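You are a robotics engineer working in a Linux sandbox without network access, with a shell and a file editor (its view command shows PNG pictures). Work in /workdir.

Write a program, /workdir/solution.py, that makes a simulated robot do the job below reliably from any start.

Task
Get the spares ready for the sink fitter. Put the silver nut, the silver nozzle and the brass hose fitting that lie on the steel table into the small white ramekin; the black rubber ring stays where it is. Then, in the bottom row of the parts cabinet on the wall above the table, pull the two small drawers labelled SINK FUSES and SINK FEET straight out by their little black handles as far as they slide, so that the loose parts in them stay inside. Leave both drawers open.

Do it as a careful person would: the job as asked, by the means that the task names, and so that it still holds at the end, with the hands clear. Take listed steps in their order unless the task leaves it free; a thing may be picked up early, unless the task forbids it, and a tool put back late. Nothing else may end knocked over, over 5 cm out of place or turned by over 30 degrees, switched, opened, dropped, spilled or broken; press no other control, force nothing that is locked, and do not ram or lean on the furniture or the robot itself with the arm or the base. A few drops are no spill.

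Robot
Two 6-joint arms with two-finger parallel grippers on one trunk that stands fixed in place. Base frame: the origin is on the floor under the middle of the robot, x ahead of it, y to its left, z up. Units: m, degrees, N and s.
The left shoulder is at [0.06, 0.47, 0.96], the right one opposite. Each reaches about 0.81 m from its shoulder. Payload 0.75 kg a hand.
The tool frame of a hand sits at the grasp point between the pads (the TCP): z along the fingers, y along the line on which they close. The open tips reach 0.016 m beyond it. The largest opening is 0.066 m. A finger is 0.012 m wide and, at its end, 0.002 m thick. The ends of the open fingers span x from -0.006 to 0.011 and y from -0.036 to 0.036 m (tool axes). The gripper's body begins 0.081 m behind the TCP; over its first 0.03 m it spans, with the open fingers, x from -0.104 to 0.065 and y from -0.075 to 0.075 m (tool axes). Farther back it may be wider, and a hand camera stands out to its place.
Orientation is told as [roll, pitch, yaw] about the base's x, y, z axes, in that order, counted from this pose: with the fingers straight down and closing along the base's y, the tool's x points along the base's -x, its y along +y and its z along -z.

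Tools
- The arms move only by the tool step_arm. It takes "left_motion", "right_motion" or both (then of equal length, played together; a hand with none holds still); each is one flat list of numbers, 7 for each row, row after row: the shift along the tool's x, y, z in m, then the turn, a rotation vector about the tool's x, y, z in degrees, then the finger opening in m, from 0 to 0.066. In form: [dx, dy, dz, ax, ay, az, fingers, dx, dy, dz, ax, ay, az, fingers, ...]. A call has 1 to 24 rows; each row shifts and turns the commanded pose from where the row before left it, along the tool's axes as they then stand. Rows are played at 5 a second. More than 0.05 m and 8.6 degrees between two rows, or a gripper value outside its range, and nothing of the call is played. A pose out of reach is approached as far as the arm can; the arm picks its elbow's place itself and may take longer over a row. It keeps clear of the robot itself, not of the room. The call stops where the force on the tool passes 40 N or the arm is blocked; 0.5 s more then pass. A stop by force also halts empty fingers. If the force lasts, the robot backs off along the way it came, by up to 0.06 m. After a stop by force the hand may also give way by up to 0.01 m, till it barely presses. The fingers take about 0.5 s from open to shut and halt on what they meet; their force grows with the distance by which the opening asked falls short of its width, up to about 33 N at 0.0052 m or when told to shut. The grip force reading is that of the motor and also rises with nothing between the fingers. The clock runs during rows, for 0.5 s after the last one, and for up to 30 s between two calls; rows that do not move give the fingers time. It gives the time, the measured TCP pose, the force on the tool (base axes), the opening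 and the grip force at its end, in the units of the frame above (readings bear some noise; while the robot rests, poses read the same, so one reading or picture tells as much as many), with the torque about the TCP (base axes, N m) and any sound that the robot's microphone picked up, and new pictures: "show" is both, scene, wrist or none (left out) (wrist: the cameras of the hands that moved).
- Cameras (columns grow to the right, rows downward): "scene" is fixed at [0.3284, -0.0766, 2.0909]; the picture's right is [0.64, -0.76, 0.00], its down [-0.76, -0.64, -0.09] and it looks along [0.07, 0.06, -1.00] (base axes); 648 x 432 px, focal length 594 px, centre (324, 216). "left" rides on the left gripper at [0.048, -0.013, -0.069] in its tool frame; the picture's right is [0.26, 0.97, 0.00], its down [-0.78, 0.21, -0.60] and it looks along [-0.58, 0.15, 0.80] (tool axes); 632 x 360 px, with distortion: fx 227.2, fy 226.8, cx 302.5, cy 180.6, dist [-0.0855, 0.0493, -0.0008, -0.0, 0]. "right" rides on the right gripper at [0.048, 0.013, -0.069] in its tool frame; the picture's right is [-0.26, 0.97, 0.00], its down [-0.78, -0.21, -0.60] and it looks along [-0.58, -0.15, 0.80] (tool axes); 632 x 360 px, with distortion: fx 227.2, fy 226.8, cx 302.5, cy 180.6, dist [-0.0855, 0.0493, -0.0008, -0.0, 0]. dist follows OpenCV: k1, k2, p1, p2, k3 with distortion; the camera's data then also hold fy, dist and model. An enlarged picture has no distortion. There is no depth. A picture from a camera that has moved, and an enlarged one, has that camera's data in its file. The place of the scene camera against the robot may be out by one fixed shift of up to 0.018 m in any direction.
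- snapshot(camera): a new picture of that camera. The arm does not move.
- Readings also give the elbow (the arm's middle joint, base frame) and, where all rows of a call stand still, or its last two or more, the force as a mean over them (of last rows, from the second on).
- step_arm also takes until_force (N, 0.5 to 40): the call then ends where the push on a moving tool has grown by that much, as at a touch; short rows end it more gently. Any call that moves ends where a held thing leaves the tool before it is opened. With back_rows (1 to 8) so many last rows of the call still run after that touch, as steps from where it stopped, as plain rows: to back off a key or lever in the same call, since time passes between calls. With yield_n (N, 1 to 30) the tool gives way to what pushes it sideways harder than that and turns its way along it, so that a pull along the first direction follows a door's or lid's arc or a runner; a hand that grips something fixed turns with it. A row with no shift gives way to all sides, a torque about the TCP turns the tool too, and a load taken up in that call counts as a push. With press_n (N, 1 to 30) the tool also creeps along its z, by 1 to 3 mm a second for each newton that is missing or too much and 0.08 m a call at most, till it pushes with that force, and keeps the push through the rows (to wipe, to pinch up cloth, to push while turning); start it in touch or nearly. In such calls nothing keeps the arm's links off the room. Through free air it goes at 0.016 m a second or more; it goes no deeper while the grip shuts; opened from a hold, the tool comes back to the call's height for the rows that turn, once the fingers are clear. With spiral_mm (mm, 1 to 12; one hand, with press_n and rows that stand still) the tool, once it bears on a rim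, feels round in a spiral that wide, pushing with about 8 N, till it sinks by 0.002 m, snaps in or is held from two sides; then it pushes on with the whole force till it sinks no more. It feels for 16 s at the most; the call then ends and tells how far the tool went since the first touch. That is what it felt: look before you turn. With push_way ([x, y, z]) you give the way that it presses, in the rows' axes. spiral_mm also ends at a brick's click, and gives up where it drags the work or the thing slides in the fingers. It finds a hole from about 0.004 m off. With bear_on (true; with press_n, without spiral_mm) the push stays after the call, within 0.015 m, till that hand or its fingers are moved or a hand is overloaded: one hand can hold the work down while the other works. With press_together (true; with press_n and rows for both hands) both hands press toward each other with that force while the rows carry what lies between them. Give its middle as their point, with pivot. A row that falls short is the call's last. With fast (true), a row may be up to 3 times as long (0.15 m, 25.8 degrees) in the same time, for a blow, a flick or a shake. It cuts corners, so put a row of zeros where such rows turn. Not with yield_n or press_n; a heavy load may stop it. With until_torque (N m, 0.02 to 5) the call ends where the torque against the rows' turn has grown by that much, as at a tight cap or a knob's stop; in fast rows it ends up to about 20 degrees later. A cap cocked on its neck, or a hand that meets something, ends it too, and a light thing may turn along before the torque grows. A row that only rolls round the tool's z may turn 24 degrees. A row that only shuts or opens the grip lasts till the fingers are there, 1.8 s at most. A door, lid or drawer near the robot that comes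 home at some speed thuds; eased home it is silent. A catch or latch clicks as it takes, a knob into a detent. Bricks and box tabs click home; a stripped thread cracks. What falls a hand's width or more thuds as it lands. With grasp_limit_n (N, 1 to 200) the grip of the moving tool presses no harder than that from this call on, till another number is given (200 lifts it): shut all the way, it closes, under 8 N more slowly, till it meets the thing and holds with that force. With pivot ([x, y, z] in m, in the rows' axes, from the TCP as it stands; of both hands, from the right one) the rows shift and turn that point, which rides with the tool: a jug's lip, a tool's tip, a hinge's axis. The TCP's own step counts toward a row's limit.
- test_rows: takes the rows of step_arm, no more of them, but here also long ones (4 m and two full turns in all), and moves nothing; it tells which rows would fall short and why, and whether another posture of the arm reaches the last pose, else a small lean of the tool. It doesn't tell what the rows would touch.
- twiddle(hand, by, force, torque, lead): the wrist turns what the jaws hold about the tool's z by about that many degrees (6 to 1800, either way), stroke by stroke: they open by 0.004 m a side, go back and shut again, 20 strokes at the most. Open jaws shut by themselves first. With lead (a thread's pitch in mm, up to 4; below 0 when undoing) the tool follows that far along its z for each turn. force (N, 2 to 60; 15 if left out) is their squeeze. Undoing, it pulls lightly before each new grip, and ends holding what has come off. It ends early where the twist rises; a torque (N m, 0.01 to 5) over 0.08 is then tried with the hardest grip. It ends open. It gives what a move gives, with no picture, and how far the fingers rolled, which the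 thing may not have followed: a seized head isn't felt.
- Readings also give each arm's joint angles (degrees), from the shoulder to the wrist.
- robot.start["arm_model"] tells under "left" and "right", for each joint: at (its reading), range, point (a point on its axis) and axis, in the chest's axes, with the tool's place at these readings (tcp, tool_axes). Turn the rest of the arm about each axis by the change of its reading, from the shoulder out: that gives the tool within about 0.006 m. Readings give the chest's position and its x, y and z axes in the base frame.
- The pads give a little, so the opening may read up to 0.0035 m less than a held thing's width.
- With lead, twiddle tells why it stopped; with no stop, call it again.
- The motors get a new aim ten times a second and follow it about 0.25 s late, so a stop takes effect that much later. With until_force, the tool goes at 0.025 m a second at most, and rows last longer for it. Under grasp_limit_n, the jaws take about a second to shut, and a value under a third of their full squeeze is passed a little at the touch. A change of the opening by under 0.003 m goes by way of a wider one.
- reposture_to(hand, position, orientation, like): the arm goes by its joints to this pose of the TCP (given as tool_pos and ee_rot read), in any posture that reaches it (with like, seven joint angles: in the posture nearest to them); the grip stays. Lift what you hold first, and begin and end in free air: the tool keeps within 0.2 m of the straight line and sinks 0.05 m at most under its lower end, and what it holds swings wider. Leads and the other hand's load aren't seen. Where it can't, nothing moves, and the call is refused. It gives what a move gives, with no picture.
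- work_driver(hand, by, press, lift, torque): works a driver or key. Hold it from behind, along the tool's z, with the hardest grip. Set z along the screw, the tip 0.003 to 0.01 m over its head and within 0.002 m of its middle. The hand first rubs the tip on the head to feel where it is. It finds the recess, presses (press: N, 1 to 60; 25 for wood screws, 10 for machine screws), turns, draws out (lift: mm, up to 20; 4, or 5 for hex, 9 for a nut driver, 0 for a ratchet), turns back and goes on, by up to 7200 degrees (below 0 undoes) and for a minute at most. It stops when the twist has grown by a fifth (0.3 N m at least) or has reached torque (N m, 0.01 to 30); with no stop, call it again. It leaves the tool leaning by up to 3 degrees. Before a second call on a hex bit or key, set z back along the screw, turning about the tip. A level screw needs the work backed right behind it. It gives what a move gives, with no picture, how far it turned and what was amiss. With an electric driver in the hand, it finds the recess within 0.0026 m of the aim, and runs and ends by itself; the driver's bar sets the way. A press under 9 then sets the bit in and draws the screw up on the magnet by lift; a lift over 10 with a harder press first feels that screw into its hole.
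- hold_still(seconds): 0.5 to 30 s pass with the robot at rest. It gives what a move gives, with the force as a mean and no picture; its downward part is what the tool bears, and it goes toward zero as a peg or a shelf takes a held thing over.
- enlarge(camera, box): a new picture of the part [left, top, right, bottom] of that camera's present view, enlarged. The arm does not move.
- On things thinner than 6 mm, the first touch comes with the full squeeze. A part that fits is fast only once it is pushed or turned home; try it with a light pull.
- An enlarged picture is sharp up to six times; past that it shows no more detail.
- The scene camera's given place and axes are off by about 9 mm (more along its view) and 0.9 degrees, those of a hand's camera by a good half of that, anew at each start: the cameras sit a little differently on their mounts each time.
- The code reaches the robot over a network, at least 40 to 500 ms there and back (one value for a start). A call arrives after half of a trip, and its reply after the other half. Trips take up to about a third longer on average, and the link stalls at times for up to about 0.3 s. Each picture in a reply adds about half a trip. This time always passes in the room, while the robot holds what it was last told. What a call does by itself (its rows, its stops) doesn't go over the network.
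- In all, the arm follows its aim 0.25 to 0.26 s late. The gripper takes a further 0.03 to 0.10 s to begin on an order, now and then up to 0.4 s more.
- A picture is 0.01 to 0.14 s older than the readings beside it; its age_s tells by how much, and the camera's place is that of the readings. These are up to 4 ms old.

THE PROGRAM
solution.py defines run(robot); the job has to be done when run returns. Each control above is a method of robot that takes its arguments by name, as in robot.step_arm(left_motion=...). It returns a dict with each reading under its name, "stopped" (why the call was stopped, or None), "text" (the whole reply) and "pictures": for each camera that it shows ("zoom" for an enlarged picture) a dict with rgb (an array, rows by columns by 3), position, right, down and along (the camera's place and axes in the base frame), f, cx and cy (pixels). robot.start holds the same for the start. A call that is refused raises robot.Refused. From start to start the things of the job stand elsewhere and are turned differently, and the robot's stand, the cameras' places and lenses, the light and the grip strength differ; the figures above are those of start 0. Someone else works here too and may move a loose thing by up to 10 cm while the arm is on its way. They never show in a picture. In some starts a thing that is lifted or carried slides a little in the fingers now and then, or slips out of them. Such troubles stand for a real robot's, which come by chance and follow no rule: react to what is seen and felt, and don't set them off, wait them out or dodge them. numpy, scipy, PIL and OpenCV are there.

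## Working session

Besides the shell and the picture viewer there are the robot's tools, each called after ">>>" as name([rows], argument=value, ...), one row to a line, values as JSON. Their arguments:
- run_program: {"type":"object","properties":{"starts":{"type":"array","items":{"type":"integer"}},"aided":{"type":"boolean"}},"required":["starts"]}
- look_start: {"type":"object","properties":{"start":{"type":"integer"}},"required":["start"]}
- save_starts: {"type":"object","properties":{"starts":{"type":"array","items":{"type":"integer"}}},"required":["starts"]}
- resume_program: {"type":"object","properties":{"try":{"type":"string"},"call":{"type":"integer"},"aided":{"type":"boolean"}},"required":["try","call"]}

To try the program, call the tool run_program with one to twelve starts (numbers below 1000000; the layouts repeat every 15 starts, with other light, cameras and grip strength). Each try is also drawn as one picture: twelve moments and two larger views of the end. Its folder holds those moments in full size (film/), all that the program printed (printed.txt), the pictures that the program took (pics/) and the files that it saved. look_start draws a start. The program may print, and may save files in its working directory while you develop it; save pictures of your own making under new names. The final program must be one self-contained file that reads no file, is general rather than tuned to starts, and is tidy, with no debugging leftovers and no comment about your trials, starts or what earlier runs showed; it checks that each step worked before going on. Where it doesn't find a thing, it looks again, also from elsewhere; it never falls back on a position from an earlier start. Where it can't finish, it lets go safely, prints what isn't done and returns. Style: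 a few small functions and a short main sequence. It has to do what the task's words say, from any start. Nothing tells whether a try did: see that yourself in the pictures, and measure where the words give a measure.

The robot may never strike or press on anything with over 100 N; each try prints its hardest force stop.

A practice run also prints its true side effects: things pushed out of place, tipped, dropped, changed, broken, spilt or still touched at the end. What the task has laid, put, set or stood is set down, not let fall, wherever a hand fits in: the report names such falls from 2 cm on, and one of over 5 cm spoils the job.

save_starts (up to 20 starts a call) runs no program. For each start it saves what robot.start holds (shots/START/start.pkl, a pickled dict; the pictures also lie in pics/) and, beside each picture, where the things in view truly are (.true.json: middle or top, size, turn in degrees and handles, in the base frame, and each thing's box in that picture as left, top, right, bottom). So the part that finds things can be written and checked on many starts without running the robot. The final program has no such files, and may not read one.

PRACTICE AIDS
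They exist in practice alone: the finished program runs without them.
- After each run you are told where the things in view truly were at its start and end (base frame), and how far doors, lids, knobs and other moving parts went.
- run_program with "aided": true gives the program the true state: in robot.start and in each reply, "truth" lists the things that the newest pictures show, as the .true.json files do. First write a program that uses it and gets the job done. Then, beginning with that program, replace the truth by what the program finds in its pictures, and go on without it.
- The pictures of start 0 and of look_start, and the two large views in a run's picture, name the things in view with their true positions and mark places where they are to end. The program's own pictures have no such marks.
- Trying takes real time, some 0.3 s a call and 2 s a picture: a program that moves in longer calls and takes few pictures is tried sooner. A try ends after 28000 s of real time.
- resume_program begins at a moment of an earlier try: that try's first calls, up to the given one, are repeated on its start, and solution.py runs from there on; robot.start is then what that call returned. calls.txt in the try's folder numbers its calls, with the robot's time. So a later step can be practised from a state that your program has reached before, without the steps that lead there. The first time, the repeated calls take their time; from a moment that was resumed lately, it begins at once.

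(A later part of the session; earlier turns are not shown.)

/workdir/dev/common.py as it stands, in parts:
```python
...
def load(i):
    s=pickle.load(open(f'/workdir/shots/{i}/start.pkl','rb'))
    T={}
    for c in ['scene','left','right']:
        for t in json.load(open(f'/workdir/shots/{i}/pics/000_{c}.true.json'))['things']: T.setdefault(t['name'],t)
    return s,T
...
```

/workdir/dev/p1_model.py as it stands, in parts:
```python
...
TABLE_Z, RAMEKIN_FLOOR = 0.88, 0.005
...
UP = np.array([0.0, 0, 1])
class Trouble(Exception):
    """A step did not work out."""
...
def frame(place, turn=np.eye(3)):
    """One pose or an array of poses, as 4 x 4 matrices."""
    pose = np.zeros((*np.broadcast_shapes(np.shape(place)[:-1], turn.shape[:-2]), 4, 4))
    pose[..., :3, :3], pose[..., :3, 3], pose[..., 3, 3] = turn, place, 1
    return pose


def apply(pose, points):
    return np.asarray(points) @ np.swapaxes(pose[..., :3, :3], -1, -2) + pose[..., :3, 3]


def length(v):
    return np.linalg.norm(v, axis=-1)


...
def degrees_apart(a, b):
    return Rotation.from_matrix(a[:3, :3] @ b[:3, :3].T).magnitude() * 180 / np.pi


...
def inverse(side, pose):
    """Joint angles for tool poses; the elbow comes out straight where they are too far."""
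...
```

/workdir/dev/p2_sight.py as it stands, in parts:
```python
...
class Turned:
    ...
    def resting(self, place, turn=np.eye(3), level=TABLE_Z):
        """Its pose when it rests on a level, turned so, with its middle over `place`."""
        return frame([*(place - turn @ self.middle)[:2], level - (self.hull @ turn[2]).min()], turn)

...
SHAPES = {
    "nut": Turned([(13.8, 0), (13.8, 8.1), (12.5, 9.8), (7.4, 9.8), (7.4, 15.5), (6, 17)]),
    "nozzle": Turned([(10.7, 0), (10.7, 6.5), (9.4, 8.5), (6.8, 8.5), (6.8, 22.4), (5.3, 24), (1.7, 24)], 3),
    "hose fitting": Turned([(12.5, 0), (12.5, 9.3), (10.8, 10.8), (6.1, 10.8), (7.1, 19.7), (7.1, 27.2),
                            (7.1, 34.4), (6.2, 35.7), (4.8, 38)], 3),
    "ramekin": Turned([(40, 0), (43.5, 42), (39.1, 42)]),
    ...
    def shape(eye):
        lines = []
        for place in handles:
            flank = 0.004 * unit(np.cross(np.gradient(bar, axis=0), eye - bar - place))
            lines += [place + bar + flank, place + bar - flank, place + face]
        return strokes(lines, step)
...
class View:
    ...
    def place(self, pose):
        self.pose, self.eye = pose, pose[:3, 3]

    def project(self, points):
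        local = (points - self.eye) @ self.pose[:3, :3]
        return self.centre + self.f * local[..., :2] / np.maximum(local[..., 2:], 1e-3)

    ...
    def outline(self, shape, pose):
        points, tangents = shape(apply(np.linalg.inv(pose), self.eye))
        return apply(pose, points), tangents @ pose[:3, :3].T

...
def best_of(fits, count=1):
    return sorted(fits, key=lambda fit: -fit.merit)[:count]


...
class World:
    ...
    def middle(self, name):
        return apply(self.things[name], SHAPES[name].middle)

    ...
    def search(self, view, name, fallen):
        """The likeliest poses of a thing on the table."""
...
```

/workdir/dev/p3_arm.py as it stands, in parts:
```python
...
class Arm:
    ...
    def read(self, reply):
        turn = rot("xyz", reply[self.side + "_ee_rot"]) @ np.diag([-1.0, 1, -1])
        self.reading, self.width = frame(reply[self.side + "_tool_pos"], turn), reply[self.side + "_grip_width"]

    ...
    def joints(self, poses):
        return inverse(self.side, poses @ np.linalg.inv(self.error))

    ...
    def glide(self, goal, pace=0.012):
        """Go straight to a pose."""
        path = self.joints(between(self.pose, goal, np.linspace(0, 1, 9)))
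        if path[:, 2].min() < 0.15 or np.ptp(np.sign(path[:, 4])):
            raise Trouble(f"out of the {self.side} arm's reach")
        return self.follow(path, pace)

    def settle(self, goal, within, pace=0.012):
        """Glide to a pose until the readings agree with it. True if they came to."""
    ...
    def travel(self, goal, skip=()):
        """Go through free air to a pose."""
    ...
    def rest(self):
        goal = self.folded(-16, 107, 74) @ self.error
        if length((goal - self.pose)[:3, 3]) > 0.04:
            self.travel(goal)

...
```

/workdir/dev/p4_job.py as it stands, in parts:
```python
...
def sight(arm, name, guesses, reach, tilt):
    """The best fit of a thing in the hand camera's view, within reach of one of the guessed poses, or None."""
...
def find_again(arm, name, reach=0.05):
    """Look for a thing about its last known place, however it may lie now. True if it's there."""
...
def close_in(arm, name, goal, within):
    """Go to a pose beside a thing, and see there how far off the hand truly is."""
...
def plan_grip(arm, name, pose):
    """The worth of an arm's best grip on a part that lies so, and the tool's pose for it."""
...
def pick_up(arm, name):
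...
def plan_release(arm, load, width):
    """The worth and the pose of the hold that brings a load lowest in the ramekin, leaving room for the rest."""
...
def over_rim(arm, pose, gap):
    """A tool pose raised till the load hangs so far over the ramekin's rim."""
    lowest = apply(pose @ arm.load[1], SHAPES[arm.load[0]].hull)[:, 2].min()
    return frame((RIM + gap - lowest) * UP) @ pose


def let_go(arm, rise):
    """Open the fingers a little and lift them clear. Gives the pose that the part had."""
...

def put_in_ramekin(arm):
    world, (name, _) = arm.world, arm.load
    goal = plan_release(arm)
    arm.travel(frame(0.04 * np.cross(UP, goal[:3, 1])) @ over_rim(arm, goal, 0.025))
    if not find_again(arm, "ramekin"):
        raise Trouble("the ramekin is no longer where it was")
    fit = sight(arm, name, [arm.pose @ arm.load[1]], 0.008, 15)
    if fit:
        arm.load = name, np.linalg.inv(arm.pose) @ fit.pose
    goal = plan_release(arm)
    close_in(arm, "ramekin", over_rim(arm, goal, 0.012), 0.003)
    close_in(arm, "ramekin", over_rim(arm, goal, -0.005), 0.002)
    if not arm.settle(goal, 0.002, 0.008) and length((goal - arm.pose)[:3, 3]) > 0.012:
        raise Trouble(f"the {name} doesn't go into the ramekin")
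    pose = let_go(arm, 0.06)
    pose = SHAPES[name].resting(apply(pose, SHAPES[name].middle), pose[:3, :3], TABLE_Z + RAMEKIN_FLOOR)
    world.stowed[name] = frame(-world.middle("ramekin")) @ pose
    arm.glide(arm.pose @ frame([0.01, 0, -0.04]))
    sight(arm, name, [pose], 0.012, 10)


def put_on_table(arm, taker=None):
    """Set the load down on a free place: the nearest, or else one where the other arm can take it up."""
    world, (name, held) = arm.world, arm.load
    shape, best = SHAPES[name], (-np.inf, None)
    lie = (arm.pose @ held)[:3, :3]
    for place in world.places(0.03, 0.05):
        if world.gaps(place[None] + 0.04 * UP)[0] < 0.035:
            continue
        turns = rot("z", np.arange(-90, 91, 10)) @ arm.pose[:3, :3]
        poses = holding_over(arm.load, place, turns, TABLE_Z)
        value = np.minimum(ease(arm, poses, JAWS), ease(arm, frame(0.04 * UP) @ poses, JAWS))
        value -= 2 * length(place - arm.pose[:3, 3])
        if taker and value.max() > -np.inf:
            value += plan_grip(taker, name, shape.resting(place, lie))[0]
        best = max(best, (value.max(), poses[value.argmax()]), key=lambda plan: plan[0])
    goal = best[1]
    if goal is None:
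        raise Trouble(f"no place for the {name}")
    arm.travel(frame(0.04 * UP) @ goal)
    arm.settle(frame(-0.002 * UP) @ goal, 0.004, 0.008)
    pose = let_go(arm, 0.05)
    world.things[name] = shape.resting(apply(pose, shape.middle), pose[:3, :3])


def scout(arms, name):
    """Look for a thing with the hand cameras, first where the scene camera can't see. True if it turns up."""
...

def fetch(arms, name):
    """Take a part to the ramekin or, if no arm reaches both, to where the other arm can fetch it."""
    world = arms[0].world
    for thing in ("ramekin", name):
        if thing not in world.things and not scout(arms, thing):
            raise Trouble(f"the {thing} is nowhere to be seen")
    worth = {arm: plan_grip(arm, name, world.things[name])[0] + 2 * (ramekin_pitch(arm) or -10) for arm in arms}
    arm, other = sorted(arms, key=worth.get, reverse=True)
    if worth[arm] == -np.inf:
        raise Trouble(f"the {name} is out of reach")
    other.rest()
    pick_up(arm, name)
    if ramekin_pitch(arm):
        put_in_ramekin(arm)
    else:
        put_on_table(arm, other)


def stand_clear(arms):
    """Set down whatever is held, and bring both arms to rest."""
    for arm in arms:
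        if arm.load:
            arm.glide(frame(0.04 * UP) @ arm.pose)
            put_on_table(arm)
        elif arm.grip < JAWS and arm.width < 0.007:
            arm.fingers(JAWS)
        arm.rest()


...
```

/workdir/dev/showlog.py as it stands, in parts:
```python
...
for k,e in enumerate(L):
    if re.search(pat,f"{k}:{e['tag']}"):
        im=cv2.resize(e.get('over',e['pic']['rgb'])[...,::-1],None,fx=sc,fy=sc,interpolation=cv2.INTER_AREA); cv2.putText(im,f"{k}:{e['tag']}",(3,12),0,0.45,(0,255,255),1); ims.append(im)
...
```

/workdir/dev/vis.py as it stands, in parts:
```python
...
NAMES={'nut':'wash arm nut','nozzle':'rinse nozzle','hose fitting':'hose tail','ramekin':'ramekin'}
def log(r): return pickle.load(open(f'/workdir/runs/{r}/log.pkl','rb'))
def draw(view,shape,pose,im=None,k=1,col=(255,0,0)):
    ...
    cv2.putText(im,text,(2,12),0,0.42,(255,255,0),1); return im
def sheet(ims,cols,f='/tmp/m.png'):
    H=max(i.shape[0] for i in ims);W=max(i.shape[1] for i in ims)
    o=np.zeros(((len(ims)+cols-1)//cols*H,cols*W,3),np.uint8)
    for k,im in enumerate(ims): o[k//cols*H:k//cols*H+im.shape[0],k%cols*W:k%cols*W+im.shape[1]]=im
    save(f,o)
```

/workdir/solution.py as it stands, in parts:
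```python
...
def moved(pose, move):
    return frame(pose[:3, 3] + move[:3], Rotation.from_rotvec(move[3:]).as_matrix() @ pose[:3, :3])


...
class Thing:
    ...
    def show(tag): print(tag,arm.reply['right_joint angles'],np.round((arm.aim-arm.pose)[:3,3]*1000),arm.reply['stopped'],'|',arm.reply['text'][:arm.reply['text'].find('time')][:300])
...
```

```bash
cd /workdir/dev; python3 - <<'EOF'
s=open('p4_job.py').read()
a=s.index('def put_in_ramekin(arm):'); b=s.index('def put_on_table(')
s=s[:a]+'''def release_pose(arm):
    worth, pose = plan_release(arm, arm.load, arm.width)
    if worth == -np.inf:
        raise Trouble(f"the {arm.side} arm can't reach into the ramekin")
    return pose


def put_in_ramekin(arm):
    world, (name, _) = arm.world, arm.load
    goal = release_pose(arm)
    arm.travel(frame(0.04 * np.cross(UP, goal[:3, 1])) @ over_rim(arm, goal, 0.025))
    if not find_again(arm, "ramekin"):
        raise Trouble("the ramekin is no longer where it was")
    fit = sight(arm, name, [arm.pose @ arm.load[1]], 0.008, 15)
    if fit:
        arm.load = name, np.linalg.inv(arm.pose) @ fit.pose
    goal = release_pose(arm)
    close_in(arm, "ramekin", over_rim(arm, goal, 0.012), 0.003)
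    close_in(arm, "ramekin", frame(0.012 * UP) @ goal, 0.002)
    if not arm.settle(goal, 0.002, 0.008) and length((goal - arm.pose)[:3, 3]) > 0.012:
        raise Trouble(f"the {name} doesn't go into the ramekin")
    pose = let_go(arm, 0.06)
    pose = SHAPES[name].resting(apply(pose, SHAPES[name].middle), pose[:3, :3], TABLE_Z + RAMEKIN_FLOOR)
    world.stowed[name] = frame(-world.middle("ramekin")) @ pose
    arm.glide(arm.pose @ frame([0.01, 0, -0.04]))
    sight(arm, name, [pose], 0.012, 10)


'''+s[b:]
a=s.index('def fetch(arms, name):'); b=s.index('def stand_clear(')
s=s[:a]+'''def fetch(arms, name):
    """Take a part to the ramekin or, if no arm reaches both, to where the other arm can fetch it."""
    world = arms[0].world
    for thing in ("ramekin", name):
        if thing not in world.things and not scout(arms, thing):
            raise Trouble(f"the {thing} is nowhere to be seen")
    plans = []
    for arm, other in (arms, arms[::-1]):
        worth, grip = plan_grip(arm, name, world.things[name])
        release = plan_release(arm, (name, np.linalg.inv(grip) @ world.things[name]), 0.014)[0]
        plans.append((worth + max(release, 0), release > 0, arm, other))
    worth, direct, arm, other = max(plans, key=lambda plan: plan[0])
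    if worth == -np.inf:
        raise Trouble(f"the {name} is out of reach")
    other.rest()
    pick_up(arm, name)
    if direct:
        put_in_ramekin(arm)
    else:
        put_on_table(arm, other)


'''+s[b:]
open('p4_job.py','w').write(s)
EOF
cat > x_log.py <<'EOF'


# ================================================================ development log
import pickle as _pk, time as _time, traceback as _tb
_NAMES={'nut':'wash arm nut','nozzle':'rinse nozzle','hose fitting':'hose tail','ramekin':'ramekin'}
_LOG=[]; _S={'t':0,'n':0,'truth':{},'reply':None,'view':None}
def _mm(v): return np.round(np.asarray(v)*1000,1)
def _say(*a): print(f"[{_S['n']:3d} {_S['t']:6.1f}]",*a,flush=True)
class _Robot:
    def __init__(s,r):
        s.r=r; s.start=r.start; s.Refused=r.Refused; s.note(r.start)
    def note(s,rep):
        _S['t']=rep.get('time',_S['t'])
        for t in rep.get('truth',[]) or []: _S['truth'][t['name']]=t
    def __getattr__(s,k):
        def f(**kw):
            rep=getattr(s.r,k)(**kw); _S['n']+=1; s.note(rep)
            if k not in('enlarge','snapshot'):
                _S['reply']=rep
                if rep['stopped'] or 'short' in rep['text']: _say('   STOP',rep['stopped'],'|',rep['text'][:300].replace('\n',' / ') if not rep['stopped'] else '')
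                for key in rep:
                    if 'sound' in key and rep[key]: _say('   SOUND',key,rep[key])
            return rep
        return f
def _keep(tag,view,items=(),**kw):
    e=dict(n=_S['n'],tag=tag,jpg=cv2.imencode('.jpg',view.rgb[...,::-1],[1,96])[1],f=view.f,centre=view.centre,pose=view.pose,pts=[view.project(view.outline(sh,p)[0]).astype(np.float16) for sh,p in items],truth=dict(_S['truth']),**kw)
    _LOG.append(e); return len(_LOG)-1
def _wrap(owner,name,after=None,before=None):
    get,put=(owner.get,owner.__setitem__) if isinstance(owner,dict) else (lambda k:getattr(owner,k),lambda k,v:setattr(owner,k,v))
    old=get(name)
    def new(*a,**k):
        c=before(*a,**k) if before else None
        r=old(*a,**k)
        if after: after(r,c,*a,**k)
        return r
    put(name,new)
_G=globals(); _FITS=[]
_wrap(View,'fit',lambda r,c,v,shape,*a,**k:_FITS.append((shape,r)))
def _looked(r,c,*a,**k): _S['view']=r; _S['pose0']=r.pose; _FITS.clear()
_wrap(Arm,'look',_looked); _wrap(World,'table_view',_looked)
def _st(arm):
    r=_S['reply'] or {}
    return f"lead {_mm((arm.aim-arm.reading)[:3,3])} F {r.get(arm.side+'_force')} w {arm.width} bend {np.degrees(inverse(arm.side,arm.reading)[2]):.0f}"
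def _desc(arm,P):
    q=np.degrees(arm.joints(P)); return f"at {_mm(P[:3,3])} pitch {np.degrees(np.arcsin(-P[2,2])):.0f} q {np.round(q)}"
def _sight(r,c,arm,name,guesses,reach,tilt):
    b=r or best_of([f for _,f in _FITS[-min(6,len(guesses)):]])[0]
    i=_keep(f"{name} {b.score:.2f}{'' if r else ' NO'}",_S['view'],[(SHAPES[name],b.pose)],name=name,guess=guesses[0],fit=b.pose,hand=arm.pose,width=arm.width,reach=reach)
    _say(f"  sight#{i} {name} n={len(guesses)} score {b.score:.2f} merit {b.merit:.1f} {'' if r else 'REJECTED'} shift {_mm(apply(b.pose,SHAPES[name].middle)-apply(guesses[0],SHAPES[name].middle))} tilt {np.degrees(np.arccos(min(b.pose[2,2],1))):.1f}")
_wrap(_G,'sight',_sight)
def _cal(r,c,arm):
    if c<0.9:
        i=_keep(f"fingers {_FITS[-1][1].score:.2f}",_S['view'],[(_FITS[-1][0],_FITS[-1][1].pose)])
        _say(f"  calibrate#{i} {arm.side} {_FITS[-1][1].score:.2f} mount {_mm(arm.mount.pose[:3,3])}")
_wrap(Arm,'calibrate',_cal,lambda arm:arm.mount.score)
def _survey(r,c,w,parts):
    i=_keep('survey',_S['view'],[(SHAPES[n],f.pose) for n,f in r.items()],room=w.room,things=dict(w.things))
    _say(f"survey#{i} cpu {_time.process_time()-c:.0f}s",'; '.join(f"{n} {f.score:.2f} {_mm(w.middle(n)[:2])} up {f.pose[2,2]:.2f}"+(f" err {_mm(w.middle(n)[:2]-_S['truth'][_NAMES[n]]['centre'][:2])}" if _NAMES.get(n) in _S['truth'] else '') for n,f in r.items() if n in w.things),'| missing',[n for n in [*parts,'ramekin','ring'] if n not in r])
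_wrap(World,'survey',_survey,lambda *a:_time.process_time())
_wrap(World,'find_room',lambda r,c,w:_say('room',_mm(w.room[:3,3]),round(np.degrees(np.arctan2(w.room[1,0],w.room[0,0])),1)))
_wrap(Arm,'settle',lambda r,c,arm,goal,*a:_say(f"  settle {r} calls {_S['n']-c} miss {_mm((arm.pose-goal)[:3,3])} deg {degrees_apart(arm.pose,goal):.1f}",_st(arm)),lambda *a:_S['n'])
_wrap(Arm,'travel',lambda r,c,arm,goal,*a:_say(f" travel {arm.side} {_desc(arm,goal)} miss {_mm((arm.pose-goal)[:3,3])}",_st(arm)))
_wrap(Arm,'fingers',lambda r,c,arm,o:_say(f"  fingers {o:.4f} moved {_mm(arm.pose[:3,3]-c)}",_st(arm)),lambda arm,o:arm.pose[:3,3])
for _n in ('pick_up','put_in_ramekin','put_on_table','scout','pull_drawer','read_labels'):
    _wrap(_G,_n,None,lambda arm,*a,_n=_n:_say('==',_n,getattr(arm,'side',''),[x for x in a if not isinstance(x,Arm)]))
def _rel(r,c,arm):
    low=apply(r@arm.load[1],SHAPES[arm.load[0]].hull)[:,2].min()-TABLE_Z-RAMEKIN_FLOOR
    _say(f"  release plan fall {low*1000:.0f} slot {_mm((apply(r,arm.load[1][:3,3])-arm.world.middle('ramekin'))[:2])} held {_mm(arm.load[1][:3,3])}",_desc(arm,r),'error',_mm(arm.error[:3,3]),round(degrees_apart(arm.error,np.eye(4)),1))
_wrap(_G,'release_pose',_rel)
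def _cab(arm,column,reach,tilt,old=sight_cabinet):
    before=arm.pose
    try: return old(arm,column,reach,tilt)
    finally:
        v=_S['view']; now=v.pose; v.place(_S['pose0']); sh,f=_FITS[-1]
        i=_keep(f"cab{column} {f.score:.2f}",v,[(sh,f.pose)],room=arm.world.room,fit=f.pose,hand=before,column=column); v.place(now)
        _say(f"  cabinet#{i} col {column} score {f.score:.2f} moved(room) {_mm((arm.pose-before)[:3,3]@arm.world.room[:3,:3])} deg {degrees_apart(arm.pose,before):.1f}")
sight_cabinet=_cab
_wrap(_G,'label_misfit',lambda r,c,v,room,h,text:_say(f"  label {text} {r:.2f}"))
def _meas(r,c,arm,column):
    sh,f=max(_FITS[2:],key=lambda p:p[1].merit); i=_keep(f"out {f.score:.2f}",_S['view'],[(sh,f.pose)])
    _say(f"  drawer#{i} col {column} felt {c} seen {arm.world.pulled[column]:.4f} score {f.score:.2f}",np.round([f.score for _,f in _FITS[2:]],2))
_wrap(_G,'measure_drawer',_meas,lambda arm,column:arm.world.pulled.get(column))
_run=run
def run(robot):
    np.set_printoptions(suppress=True,linewidth=250)
    try: _run(_Robot(robot))
    except Exception: _tb.print_exc(file=__import__('sys').stdout); raise
    finally:
        _say('cpu',round(_time.process_time())); _pk.dump(_LOG,open('log.pkl','wb'))
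EOF
cat > build.sh <<'EOF'
#!/bin/bash
cd /workdir/dev; cat p1_model.py p2_sight.py p3_arm.py p4_job.py "$@" > ../solution.py; python3 -m py_compile ../solution.py && rm -rf ../__pycache__; wc ../solution.py
EOF
cat > show.py <<'EOF'
import sys,pickle,cv2,numpy as np,re,glob
# show.py run regex cols scale [raw]
run=sys.argv[1]; pat=sys.argv[2]; cols=int(sys.argv[3]); sc=float(sys.argv[4]); ims=[]
for d in sorted(glob.glob(f'/workdir/runs/{run}')):
  for k,e in enumerate(pickle.load(open(d+'/log.pkl','rb'))):
    if re.search(pat,f"{k}:{e['tag']}"):
        im=cv2.imdecode(e['jpg'],1); s=sc*632/im.shape[1] if e['tag']=='survey' else sc
        im=cv2.resize(im,None,fx=s,fy=s,interpolation=cv2.INTER_AREA)
        if len(sys.argv)<6:
          for P in e['pts']:
            for u in (P.astype(float)+.5)*s-.5:
                if np.all(abs(u)<5000): cv2.circle(im,(int(u[0]*16),int(u[1]*16)),7,(0,0,255),-1,cv2.LINE_AA,4)
        cv2.putText(im,f"{d.split('start')[-1]} {k}:{e['tag']}",(3,12),0,0.45,(0,255,255),1); ims.append(im)
H=max(i.shape[0] for i in ims);W=max(i.shape[1] for i in ims)
o=np.zeros(((len(ims)+cols-1)//cols*H,cols*W,3),np.uint8)
for k,im in enumerate(ims): o[k//cols*H:k//cols*H+im.shape[0],k%cols*W:k%cols*W+im.shape[1]]=im
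cv2.imwrite('/tmp/m.png',o); print(len(ims),o.shape)
EOF
chmod +x build.sh; ./build.sh x_log.py
python3 - <<'EOF'
import pickle
s=pickle.load(open('/workdir/shots/0/start.pkl','rb')); print(s.keys()); print(s['text'][:1500])
EOF
```

```text
 1130  6611 57010 ../solution.py
dict_keys(['stopped', 'text', 'time', 'left_tool_pos', 'left_ee_rot', 'left_force', 'left_torque', 'left_grip_width', 'left_finger_force', 'left_joint angles', 'left_elbow', 'right_tool_pos', 'right_ee_rot', 'right_force', 'right_torque', 'right_grip_width', 'right_finger_force', 'right_joint angles', 'right_elbow', 'chest position', 'chest axes', 'pictures', 'arm_model'])
time: 0.0
left_tool_pos: [0.3002, 0.4697, 1.1581]
left_ee_rot: [0.0, 0.4, 0.1]
left_force: [0.1, -0.3, 0.8]
left_torque: [-0.02, -0.04, -0.02]
left_grip_width: 0.0662
left_finger_force: 0.1
left_joint angles: [0.1, -19.3, 0.0, 90.9, 0.0, 108.9, 0.2]
left_elbow: [0.0181, 0.4696, 1.2615]
right_tool_pos: [0.2937, -0.4097, 0.7592]
right_ee_rot: [0.0, 0.1, 0.2]
right_force: [0.5, 0.1, 0.9]
right_torque: [-0.02, 0.05, 0.03]
right_grip_width: 0.0658
right_finger_force: 0.0
right_joint angles: [14.5, 13.8, 0.0, 144.2, 0.1, 22.1, 14.1]
right_elbow: [0.1874, -0.4389, 1.2359]
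chest position: [0.0001, 0.0001, 0.96]
chest axes: [[1.0, 0.0, 0.0], [0.0, 1.0, 0.0], [0.0, 0.0, 1.0]]
```

>>> run_program(starts=[106,113,101], aided=true)

```text
start 106: the program crashed; ended at 18 s after 11 calls; force stops 0; side effects: none; picture: runs/009_start106/film.png
truly, at the start (base frame, m): wash arm nut middle [0.386, -0.024, 0.888], turned 113.0 degrees; ramekin middle [0.524, 0.064, 0.901], turned 97.0 degrees; rinse nozzle middle [0.46, -0.185, 0.892], turned -100.0 degrees; hose tail middle [0.544, -0.122, 0.899], turned 106.0 degrees; sink fuses drawer middle [0.618, -0.148, 1.223], slid to -0.0 (shut 0.0, open 0.13); sink feet drawer middle [0.544, -0.222, 1.223], slid to -0.0 (shut 0.0, open 0.13); measuring jug middle [0.408, 0.691, 0.945], turned 45.0 degrees; sponge middle [0.53, 0.629, 0.896]
truly, at the end (base frame, m): wash arm nut middle [0.386, -0.024, 0.888], turned 113.0 degrees; ramekin middle [0.524, 0.064, 0.901], turned 97.0 degrees; rinse nozzle middle [0.46, -0.185, 0.892], turned -100.0 degrees; hose tail middle [0.544, -0.122, 0.899], turned 106.0 degrees; sink fuses drawer middle [0.618, -0.148, 1.223], slid to -0.0 (shut 0.0, open 0.13); sink feet drawer middle [0.544, -0.222, 1.223], slid to -0.0 (shut 0.0, open 0.13)
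truly, parts that move: sink fuses drawer slides from 0 (shut) to 130 (open) mm: -0 at the start, -0 to -0 on the way, -0 at the end; sink feet drawer slides from 0 (shut) to 130 (open) mm: -0 at the start, -0 to -0 on the way, -0 at the end
ile "solution.py", line 298, in agreement
    x, y, depth = some @ effect
                  ~~~~~^~~~~~~~
ValueError: matmul: Input operand 1 has a mismatch in its core dimension 0, with gufunc signature (n?,k),(k,m?)->(n?,m?) (size 7 is different from 8)
[ 11   16.8] cpu 10
Traceback (most recent call last):
  File "solution.py", line 1127, in run
    try: _run(_Robot(robot))
         ~~~~^^^^^^^^^^^^^^^
  File "solution.py", line 1034, in run
    stow_parts(arms)
    ~~~~~~~~~~^^^^^^
  File "solution.py", line 927, in stow_parts
    world.survey([name for name in PARTS if name not in world.stowed])
    ~~~~~~~~~~~~^^^^^^^^^^^^^^^^^^^^^^^^^^^^^^^^^^^^^^^^^^^^^^^^^^^^^^
  File "solution.py", line 1074, in new
    r=old(*a,**k)
  File "solution.py", line 444, in survey
    fits = [(name, fit) for name in names if name not in seen for fit in self.search(view, name, fallen)]
                                                                         ~~~~~~~~~~~^^^^^^^^^^^^^^^^^^^^
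  File "solution.py", line 434, in search
    fits += best_of((view.fit(shape, shape.resting(place, turn), slide, 0.0005, 0.001, 8000, 4)
            ~~~~~~~^^^^^^^^^^^^^^^^^^^^^^^^^^^^^^^^^^^^^^^^^^^^^^^^^^^^^^^^^^^^^^^^^^^^^^^^^^^^
  File "solution.py", line 334, in best_of
    return sorted(fits, key=lambda fit: -fit.merit)[:count]
           ~~~~~~^^^^^^^^^^^^^^^^^^^^^^^^^^^^^^^^^^
  File "solution.py", line 434, in <genexpr>
    fits += best_of((view.fit(shape, shape.resting(place, turn), slide, 0.0005, 0.001, 8000, 4)
                     ~~~~~~~~^^^^^^^^^^^^^^^^^^^^^^^^^^^^^^^^^^^^^^^^^^^^^^^^^^^^^^^^^^^^^^^^^^
  File "solution.py", line 1074, in new
    r=old(*a,**k)
  File "solution.py", line 322, in fit
    best = shares[np.argsort(-self.agreement(points, tangents, shares @ leeway, grain, width))[:40]]
                              ~~~~~~~~~~~~~~^^^^^^^^^^^^^^^^^^^^^^^^^^^^^^^^^^^^^^^^^^^^^^^^^
  File "solution.py", line 298, in agreement
    x, y, depth = some @ effect
                  ~~~~~^~~~~~~~
ValueError: matmul: Input operand 1 has a mismatch in its core dimension 0, with gufunc signature (n?,k),(k,m?)->(n?,m?) (size 7 is different from 8)

start 113: the program crashed; ended at 19 s after 9 calls; force stops 0; side effects: none; picture: runs/009_start113/film.png
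truly, at the start (base frame, m): wash arm nut middle [0.545, -0.151, 0.888], turned 67.0 degrees; ramekin middle [0.578, -0.052, 0.901], turned 175.0 degrees; rinse nozzle middle [0.49, 0.049, 0.892], turned 18.0 degrees; hose tail middle [0.444, -0.061, 0.899], turned -34.0 degrees; sink fuses drawer middle [0.618, -0.148, 1.223], slid to -0.0 (shut 0.0, open 0.13); sink feet drawer middle [0.544, -0.222, 1.223], slid to -0.0 (shut 0.0, open 0.13); measuring jug middle [0.408, 0.691, 0.945], turned 45.0 degrees; sponge middle [0.53, 0.629, 0.896]; can crusher ram middle [0.349, -0.448, 1.201], slid to 0.0 (shut 0.0, open 0.112)
truly, at the end (base frame, m): wash arm nut middle [0.545, -0.151, 0.888], turned 67.0 degrees; ramekin middle [0.578, -0.052, 0.901], turned 175.0 degrees; rinse nozzle middle [0.49, 0.049, 0.892], turned 18.0 degrees; hose tail middle [0.444, -0.061, 0.899], turned -34.0 degrees; sink fuses drawer middle [0.618, -0.148, 1.223], slid to -0.0 (shut 0.0, open 0.13); sink feet drawer middle [0.544, -0.222, 1.223], slid to -0.0 (shut 0.0, open 0.13); can crusher ram middle [0.349, -0.448, 1.201], slid to 0.0 (shut 0.0, open 0.112)
truly, parts that move: sink fuses drawer slides from 0 (shut) to 130 (open) mm: -0 at the start, -0 to -0 on the way, -0 at the end; sink feet drawer slides from 0 (shut) to 130 (open) mm: -0 at the start, -0 to -0 on the way, -0 at the end; can crusher ram slides from 0 (shut) to 112 (open) mm: 0 at the start, 0 to 0 on the way, 0 at the end
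File "solution.py", line 298, in agreement
    x, y, depth = some @ effect
                  ~~~~~^~~~~~~~
ValueError: matmul: Input operand 1 has a mismatch in its core dimension 0, with gufunc signature (n?,k),(k,m?)->(n?,m?) (size 7 is different from 8)
[  9   16.1] cpu 9
Traceback (most recent call last):
  File "solution.py", line 1127, in run
    try: _run(_Robot(robot))
         ~~~~^^^^^^^^^^^^^^^
  File "solution.py", line 1034, in run
    stow_parts(arms)
    ~~~~~~~~~~^^^^^^
  File "solution.py", line 927, in stow_parts
    world.survey([name for name in PARTS if name not in world.stowed])
    ~~~~~~~~~~~~^^^^^^^^^^^^^^^^^^^^^^^^^^^^^^^^^^^^^^^^^^^^^^^^^^^^^^
  File "solution.py", line 1074, in new
    r=old(*a,**k)
  File "solution.py", line 444, in survey
    fits = [(name, fit) for name in names if name not in seen for fit in self.search(view, name, fallen)]
                                                                         ~~~~~~~~~~~^^^^^^^^^^^^^^^^^^^^
  File "solution.py", line 434, in search
    fits += best_of((view.fit(shape, shape.resting(place, turn), slide, 0.0005, 0.001, 8000, 4)
            ~~~~~~~^^^^^^^^^^^^^^^^^^^^^^^^^^^^^^^^^^^^^^^^^^^^^^^^^^^^^^^^^^^^^^^^^^^^^^^^^^^^
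  File "solution.py", line 334, in best_of
    return sorted(fits, key=lambda fit: -fit.merit)[:count]
           ~~~~~~^^^^^^^^^^^^^^^^^^^^^^^^^^^^^^^^^^
  File "solution.py", line 434, in <genexpr>
    fits += best_of((view.fit(shape, shape.resting(place, turn), slide, 0.0005, 0.001, 8000, 4)
                     ~~~~~~~~^^^^^^^^^^^^^^^^^^^^^^^^^^^^^^^^^^^^^^^^^^^^^^^^^^^^^^^^^^^^^^^^^^
  File "solution.py", line 1074, in new
    r=old(*a,**k)
  File "solution.py", line 322, in fit
    best = shares[np.argsort(-self.agreement(points, tangents, shares @ leeway, grain, width))[:40]]
                              ~~~~~~~~~~~~~~^^^^^^^^^^^^^^^^^^^^^^^^^^^^^^^^^^^^^^^^^^^^^^^^^
  File "solution.py", line 298, in agreement
    x, y, depth = some @ effect
                  ~~~~~^~~~~~~~
ValueError: matmul: Input operand 1 has a mismatch in its core dimension 0, with gufunc signature (n?,k),(k,m?)->(n?,m?) (size 7 is different from 8)

start 101: the program crashed; ended at 21 s after 11 calls; force stops 0; side effects: none; picture: runs/009_start101/film.png
truly, at the start (base frame, m): wash arm nut middle [0.445, -0.163, 0.888], turned 114.0 degrees; ramekin middle [0.66, -0.045, 0.901], turned -179.0 degrees; rinse nozzle middle [0.54, -0.021, 0.892], turned -13.0 degrees; hose tail middle [0.503, 0.038, 0.899], turned -9.0 degrees; sink fuses drawer middle [0.653, -0.183, 1.223], slid to -0.0 (shut 0.0, open 0.13); sink feet drawer middle [0.579, -0.257, 1.223], slid to -0.0 (shut 0.0, open 0.13); glass feet drawer middle [0.579, -0.257, 1.308], slid to 0.0 (shut 0.0, open 0.13); measuring jug middle [0.443, 0.655, 0.945], turned 45.0 degrees; glass fuses drawer middle [0.653, -0.183, 1.308], slid to -0.0 (shut 0.0, open 0.13); pot feet drawer middle [0.579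, -0.257, 1.393], slid to -0.0 (shut 0.0, open 0.13); sponge middle [0.566, 0.594, 0.896]; sink tails drawer middle [0.728, -0.109, 1.223], slid to 0.0 (shut 0.0, open 0.13); pot fuses drawer middle [0.653, -0.183, 1.393], slid to -0.0 (shut 0.0, open 0.13); glass tails drawer middle [0.728, -0.109, 1.308], slid to 0.0 (shut 0.0, open 0.13)
truly, at the end (base frame, m): wash arm nut middle [0.445, -0.163, 0.888], turned 114.0 degrees; ramekin middle [0.66, -0.045, 0.901], turned -179.0 degrees; rinse nozzle middle [0.54, -0.021, 0.892], turned -13.0 degrees; hose tail middle [0.503, 0.038, 0.899], turned -9.0 degrees; sink fuses drawer middle [0.653, -0.183, 1.223], slid to -0.0 (shut 0.0, open 0.13); sink feet drawer middle [0.579, -0.257, 1.223], slid to -0.0 (shut 0.0, open 0.13); can crusher ram middle [0.384, -0.483, 1.201], slid to 0.0 (shut 0.0, open 0.112)
truly, parts that move: sink fuses drawer slides from 0 (shut) to 130 (open) mm: -0 at the start, -0 to -0 on the way, -0 at the end; sink feet drawer slides from 0 (shut) to 130 (open) mm: -0 at the start, -0 to -0 on the way, -0 at the end; glass feet drawer slides from 0 (shut) to 130 (open) mm: 0 at the start, 0 to 0 on the way, 0 at the end; glass fuses drawer slides from 0 (shut) to 130 (open) mm: -0 at the start, -0 to -0 on the way, -0 at the end; pot feet drawer slides from 0 (shut) to 130 (open) mm: -0 at the start, -0 to -0 on the way, -0 at the end; sink tails drawer slides from 0 (shut) to 130 (open) mm: 0 at the start, 0 to 0 on the way, 0 at the end; pot fuses drawer slides from 0 (shut) to 130 (open) mm: -0 at the start, -0 to -0 on the way, -0 at the end; glass tails drawer slides from 0 (shut) to 130 (open) mm: 0 at the start, 0 to 0 on the way, 0 at the end
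File "solution.py", line 298, in agreement
    x, y, depth = some @ effect
                  ~~~~~^~~~~~~~
ValueError: matmul: Input operand 1 has a mismatch in its core dimension 0, with gufunc signature (n?,k),(k,m?)->(n?,m?) (size 7 is different from 8)
[ 11   16.4] cpu 9
Traceback (most recent call last):
  File "solution.py", line 1127, in run
    try: _run(_Robot(robot))
         ~~~~^^^^^^^^^^^^^^^
  File "solution.py", line 1034, in run
    stow_parts(arms)
    ~~~~~~~~~~^^^^^^
  File "solution.py", line 927, in stow_parts
    world.survey([name for name in PARTS if name not in world.stowed])
    ~~~~~~~~~~~~^^^^^^^^^^^^^^^^^^^^^^^^^^^^^^^^^^^^^^^^^^^^^^^^^^^^^^
  File "solution.py", line 1074, in new
    r=old(*a,**k)
  File "solution.py", line 444, in survey
    fits = [(name, fit) for name in names if name not in seen for fit in self.search(view, name, fallen)]
                                                                         ~~~~~~~~~~~^^^^^^^^^^^^^^^^^^^^
  File "solution.py", line 434, in search
    fits += best_of((view.fit(shape, shape.resting(place, turn), slide, 0.0005, 0.001, 8000, 4)
            ~~~~~~~^^^^^^^^^^^^^^^^^^^^^^^^^^^^^^^^^^^^^^^^^^^^^^^^^^^^^^^^^^^^^^^^^^^^^^^^^^^^
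  File "solution.py", line 334, in best_of
    return sorted(fits, key=lambda fit: -fit.merit)[:count]
           ~~~~~~^^^^^^^^^^^^^^^^^^^^^^^^^^^^^^^^^^
  File "solution.py", line 434, in <genexpr>
    fits += best_of((view.fit(shape, shape.resting(place, turn), slide, 0.0005, 0.001, 8000, 4)
                     ~~~~~~~~^^^^^^^^^^^^^^^^^^^^^^^^^^^^^^^^^^^^^^^^^^^^^^^^^^^^^^^^^^^^^^^^^^
  File "solution.py", line 1074, in new
    r=old(*a,**k)
  File "solution.py", line 322, in fit
    best = shares[np.argsort(-self.agreement(points, tangents, shares @ leeway, grain, width))[:40]]
                              ~~~~~~~~~~~~~~^^^^^^^^^^^^^^^^^^^^^^^^^^^^^^^^^^^^^^^^^^^^^^^^^
  File "solution.py", line 298, in agreement
    x, y, depth = some @ effect
                  ~~~~~^~~~~~~~
ValueError: matmul: Input operand 1 has a mismatch in its core dimension 0, with gufunc signature (n?,k),(k,m?)->(n?,m?) (size 7 is different from 8)
```

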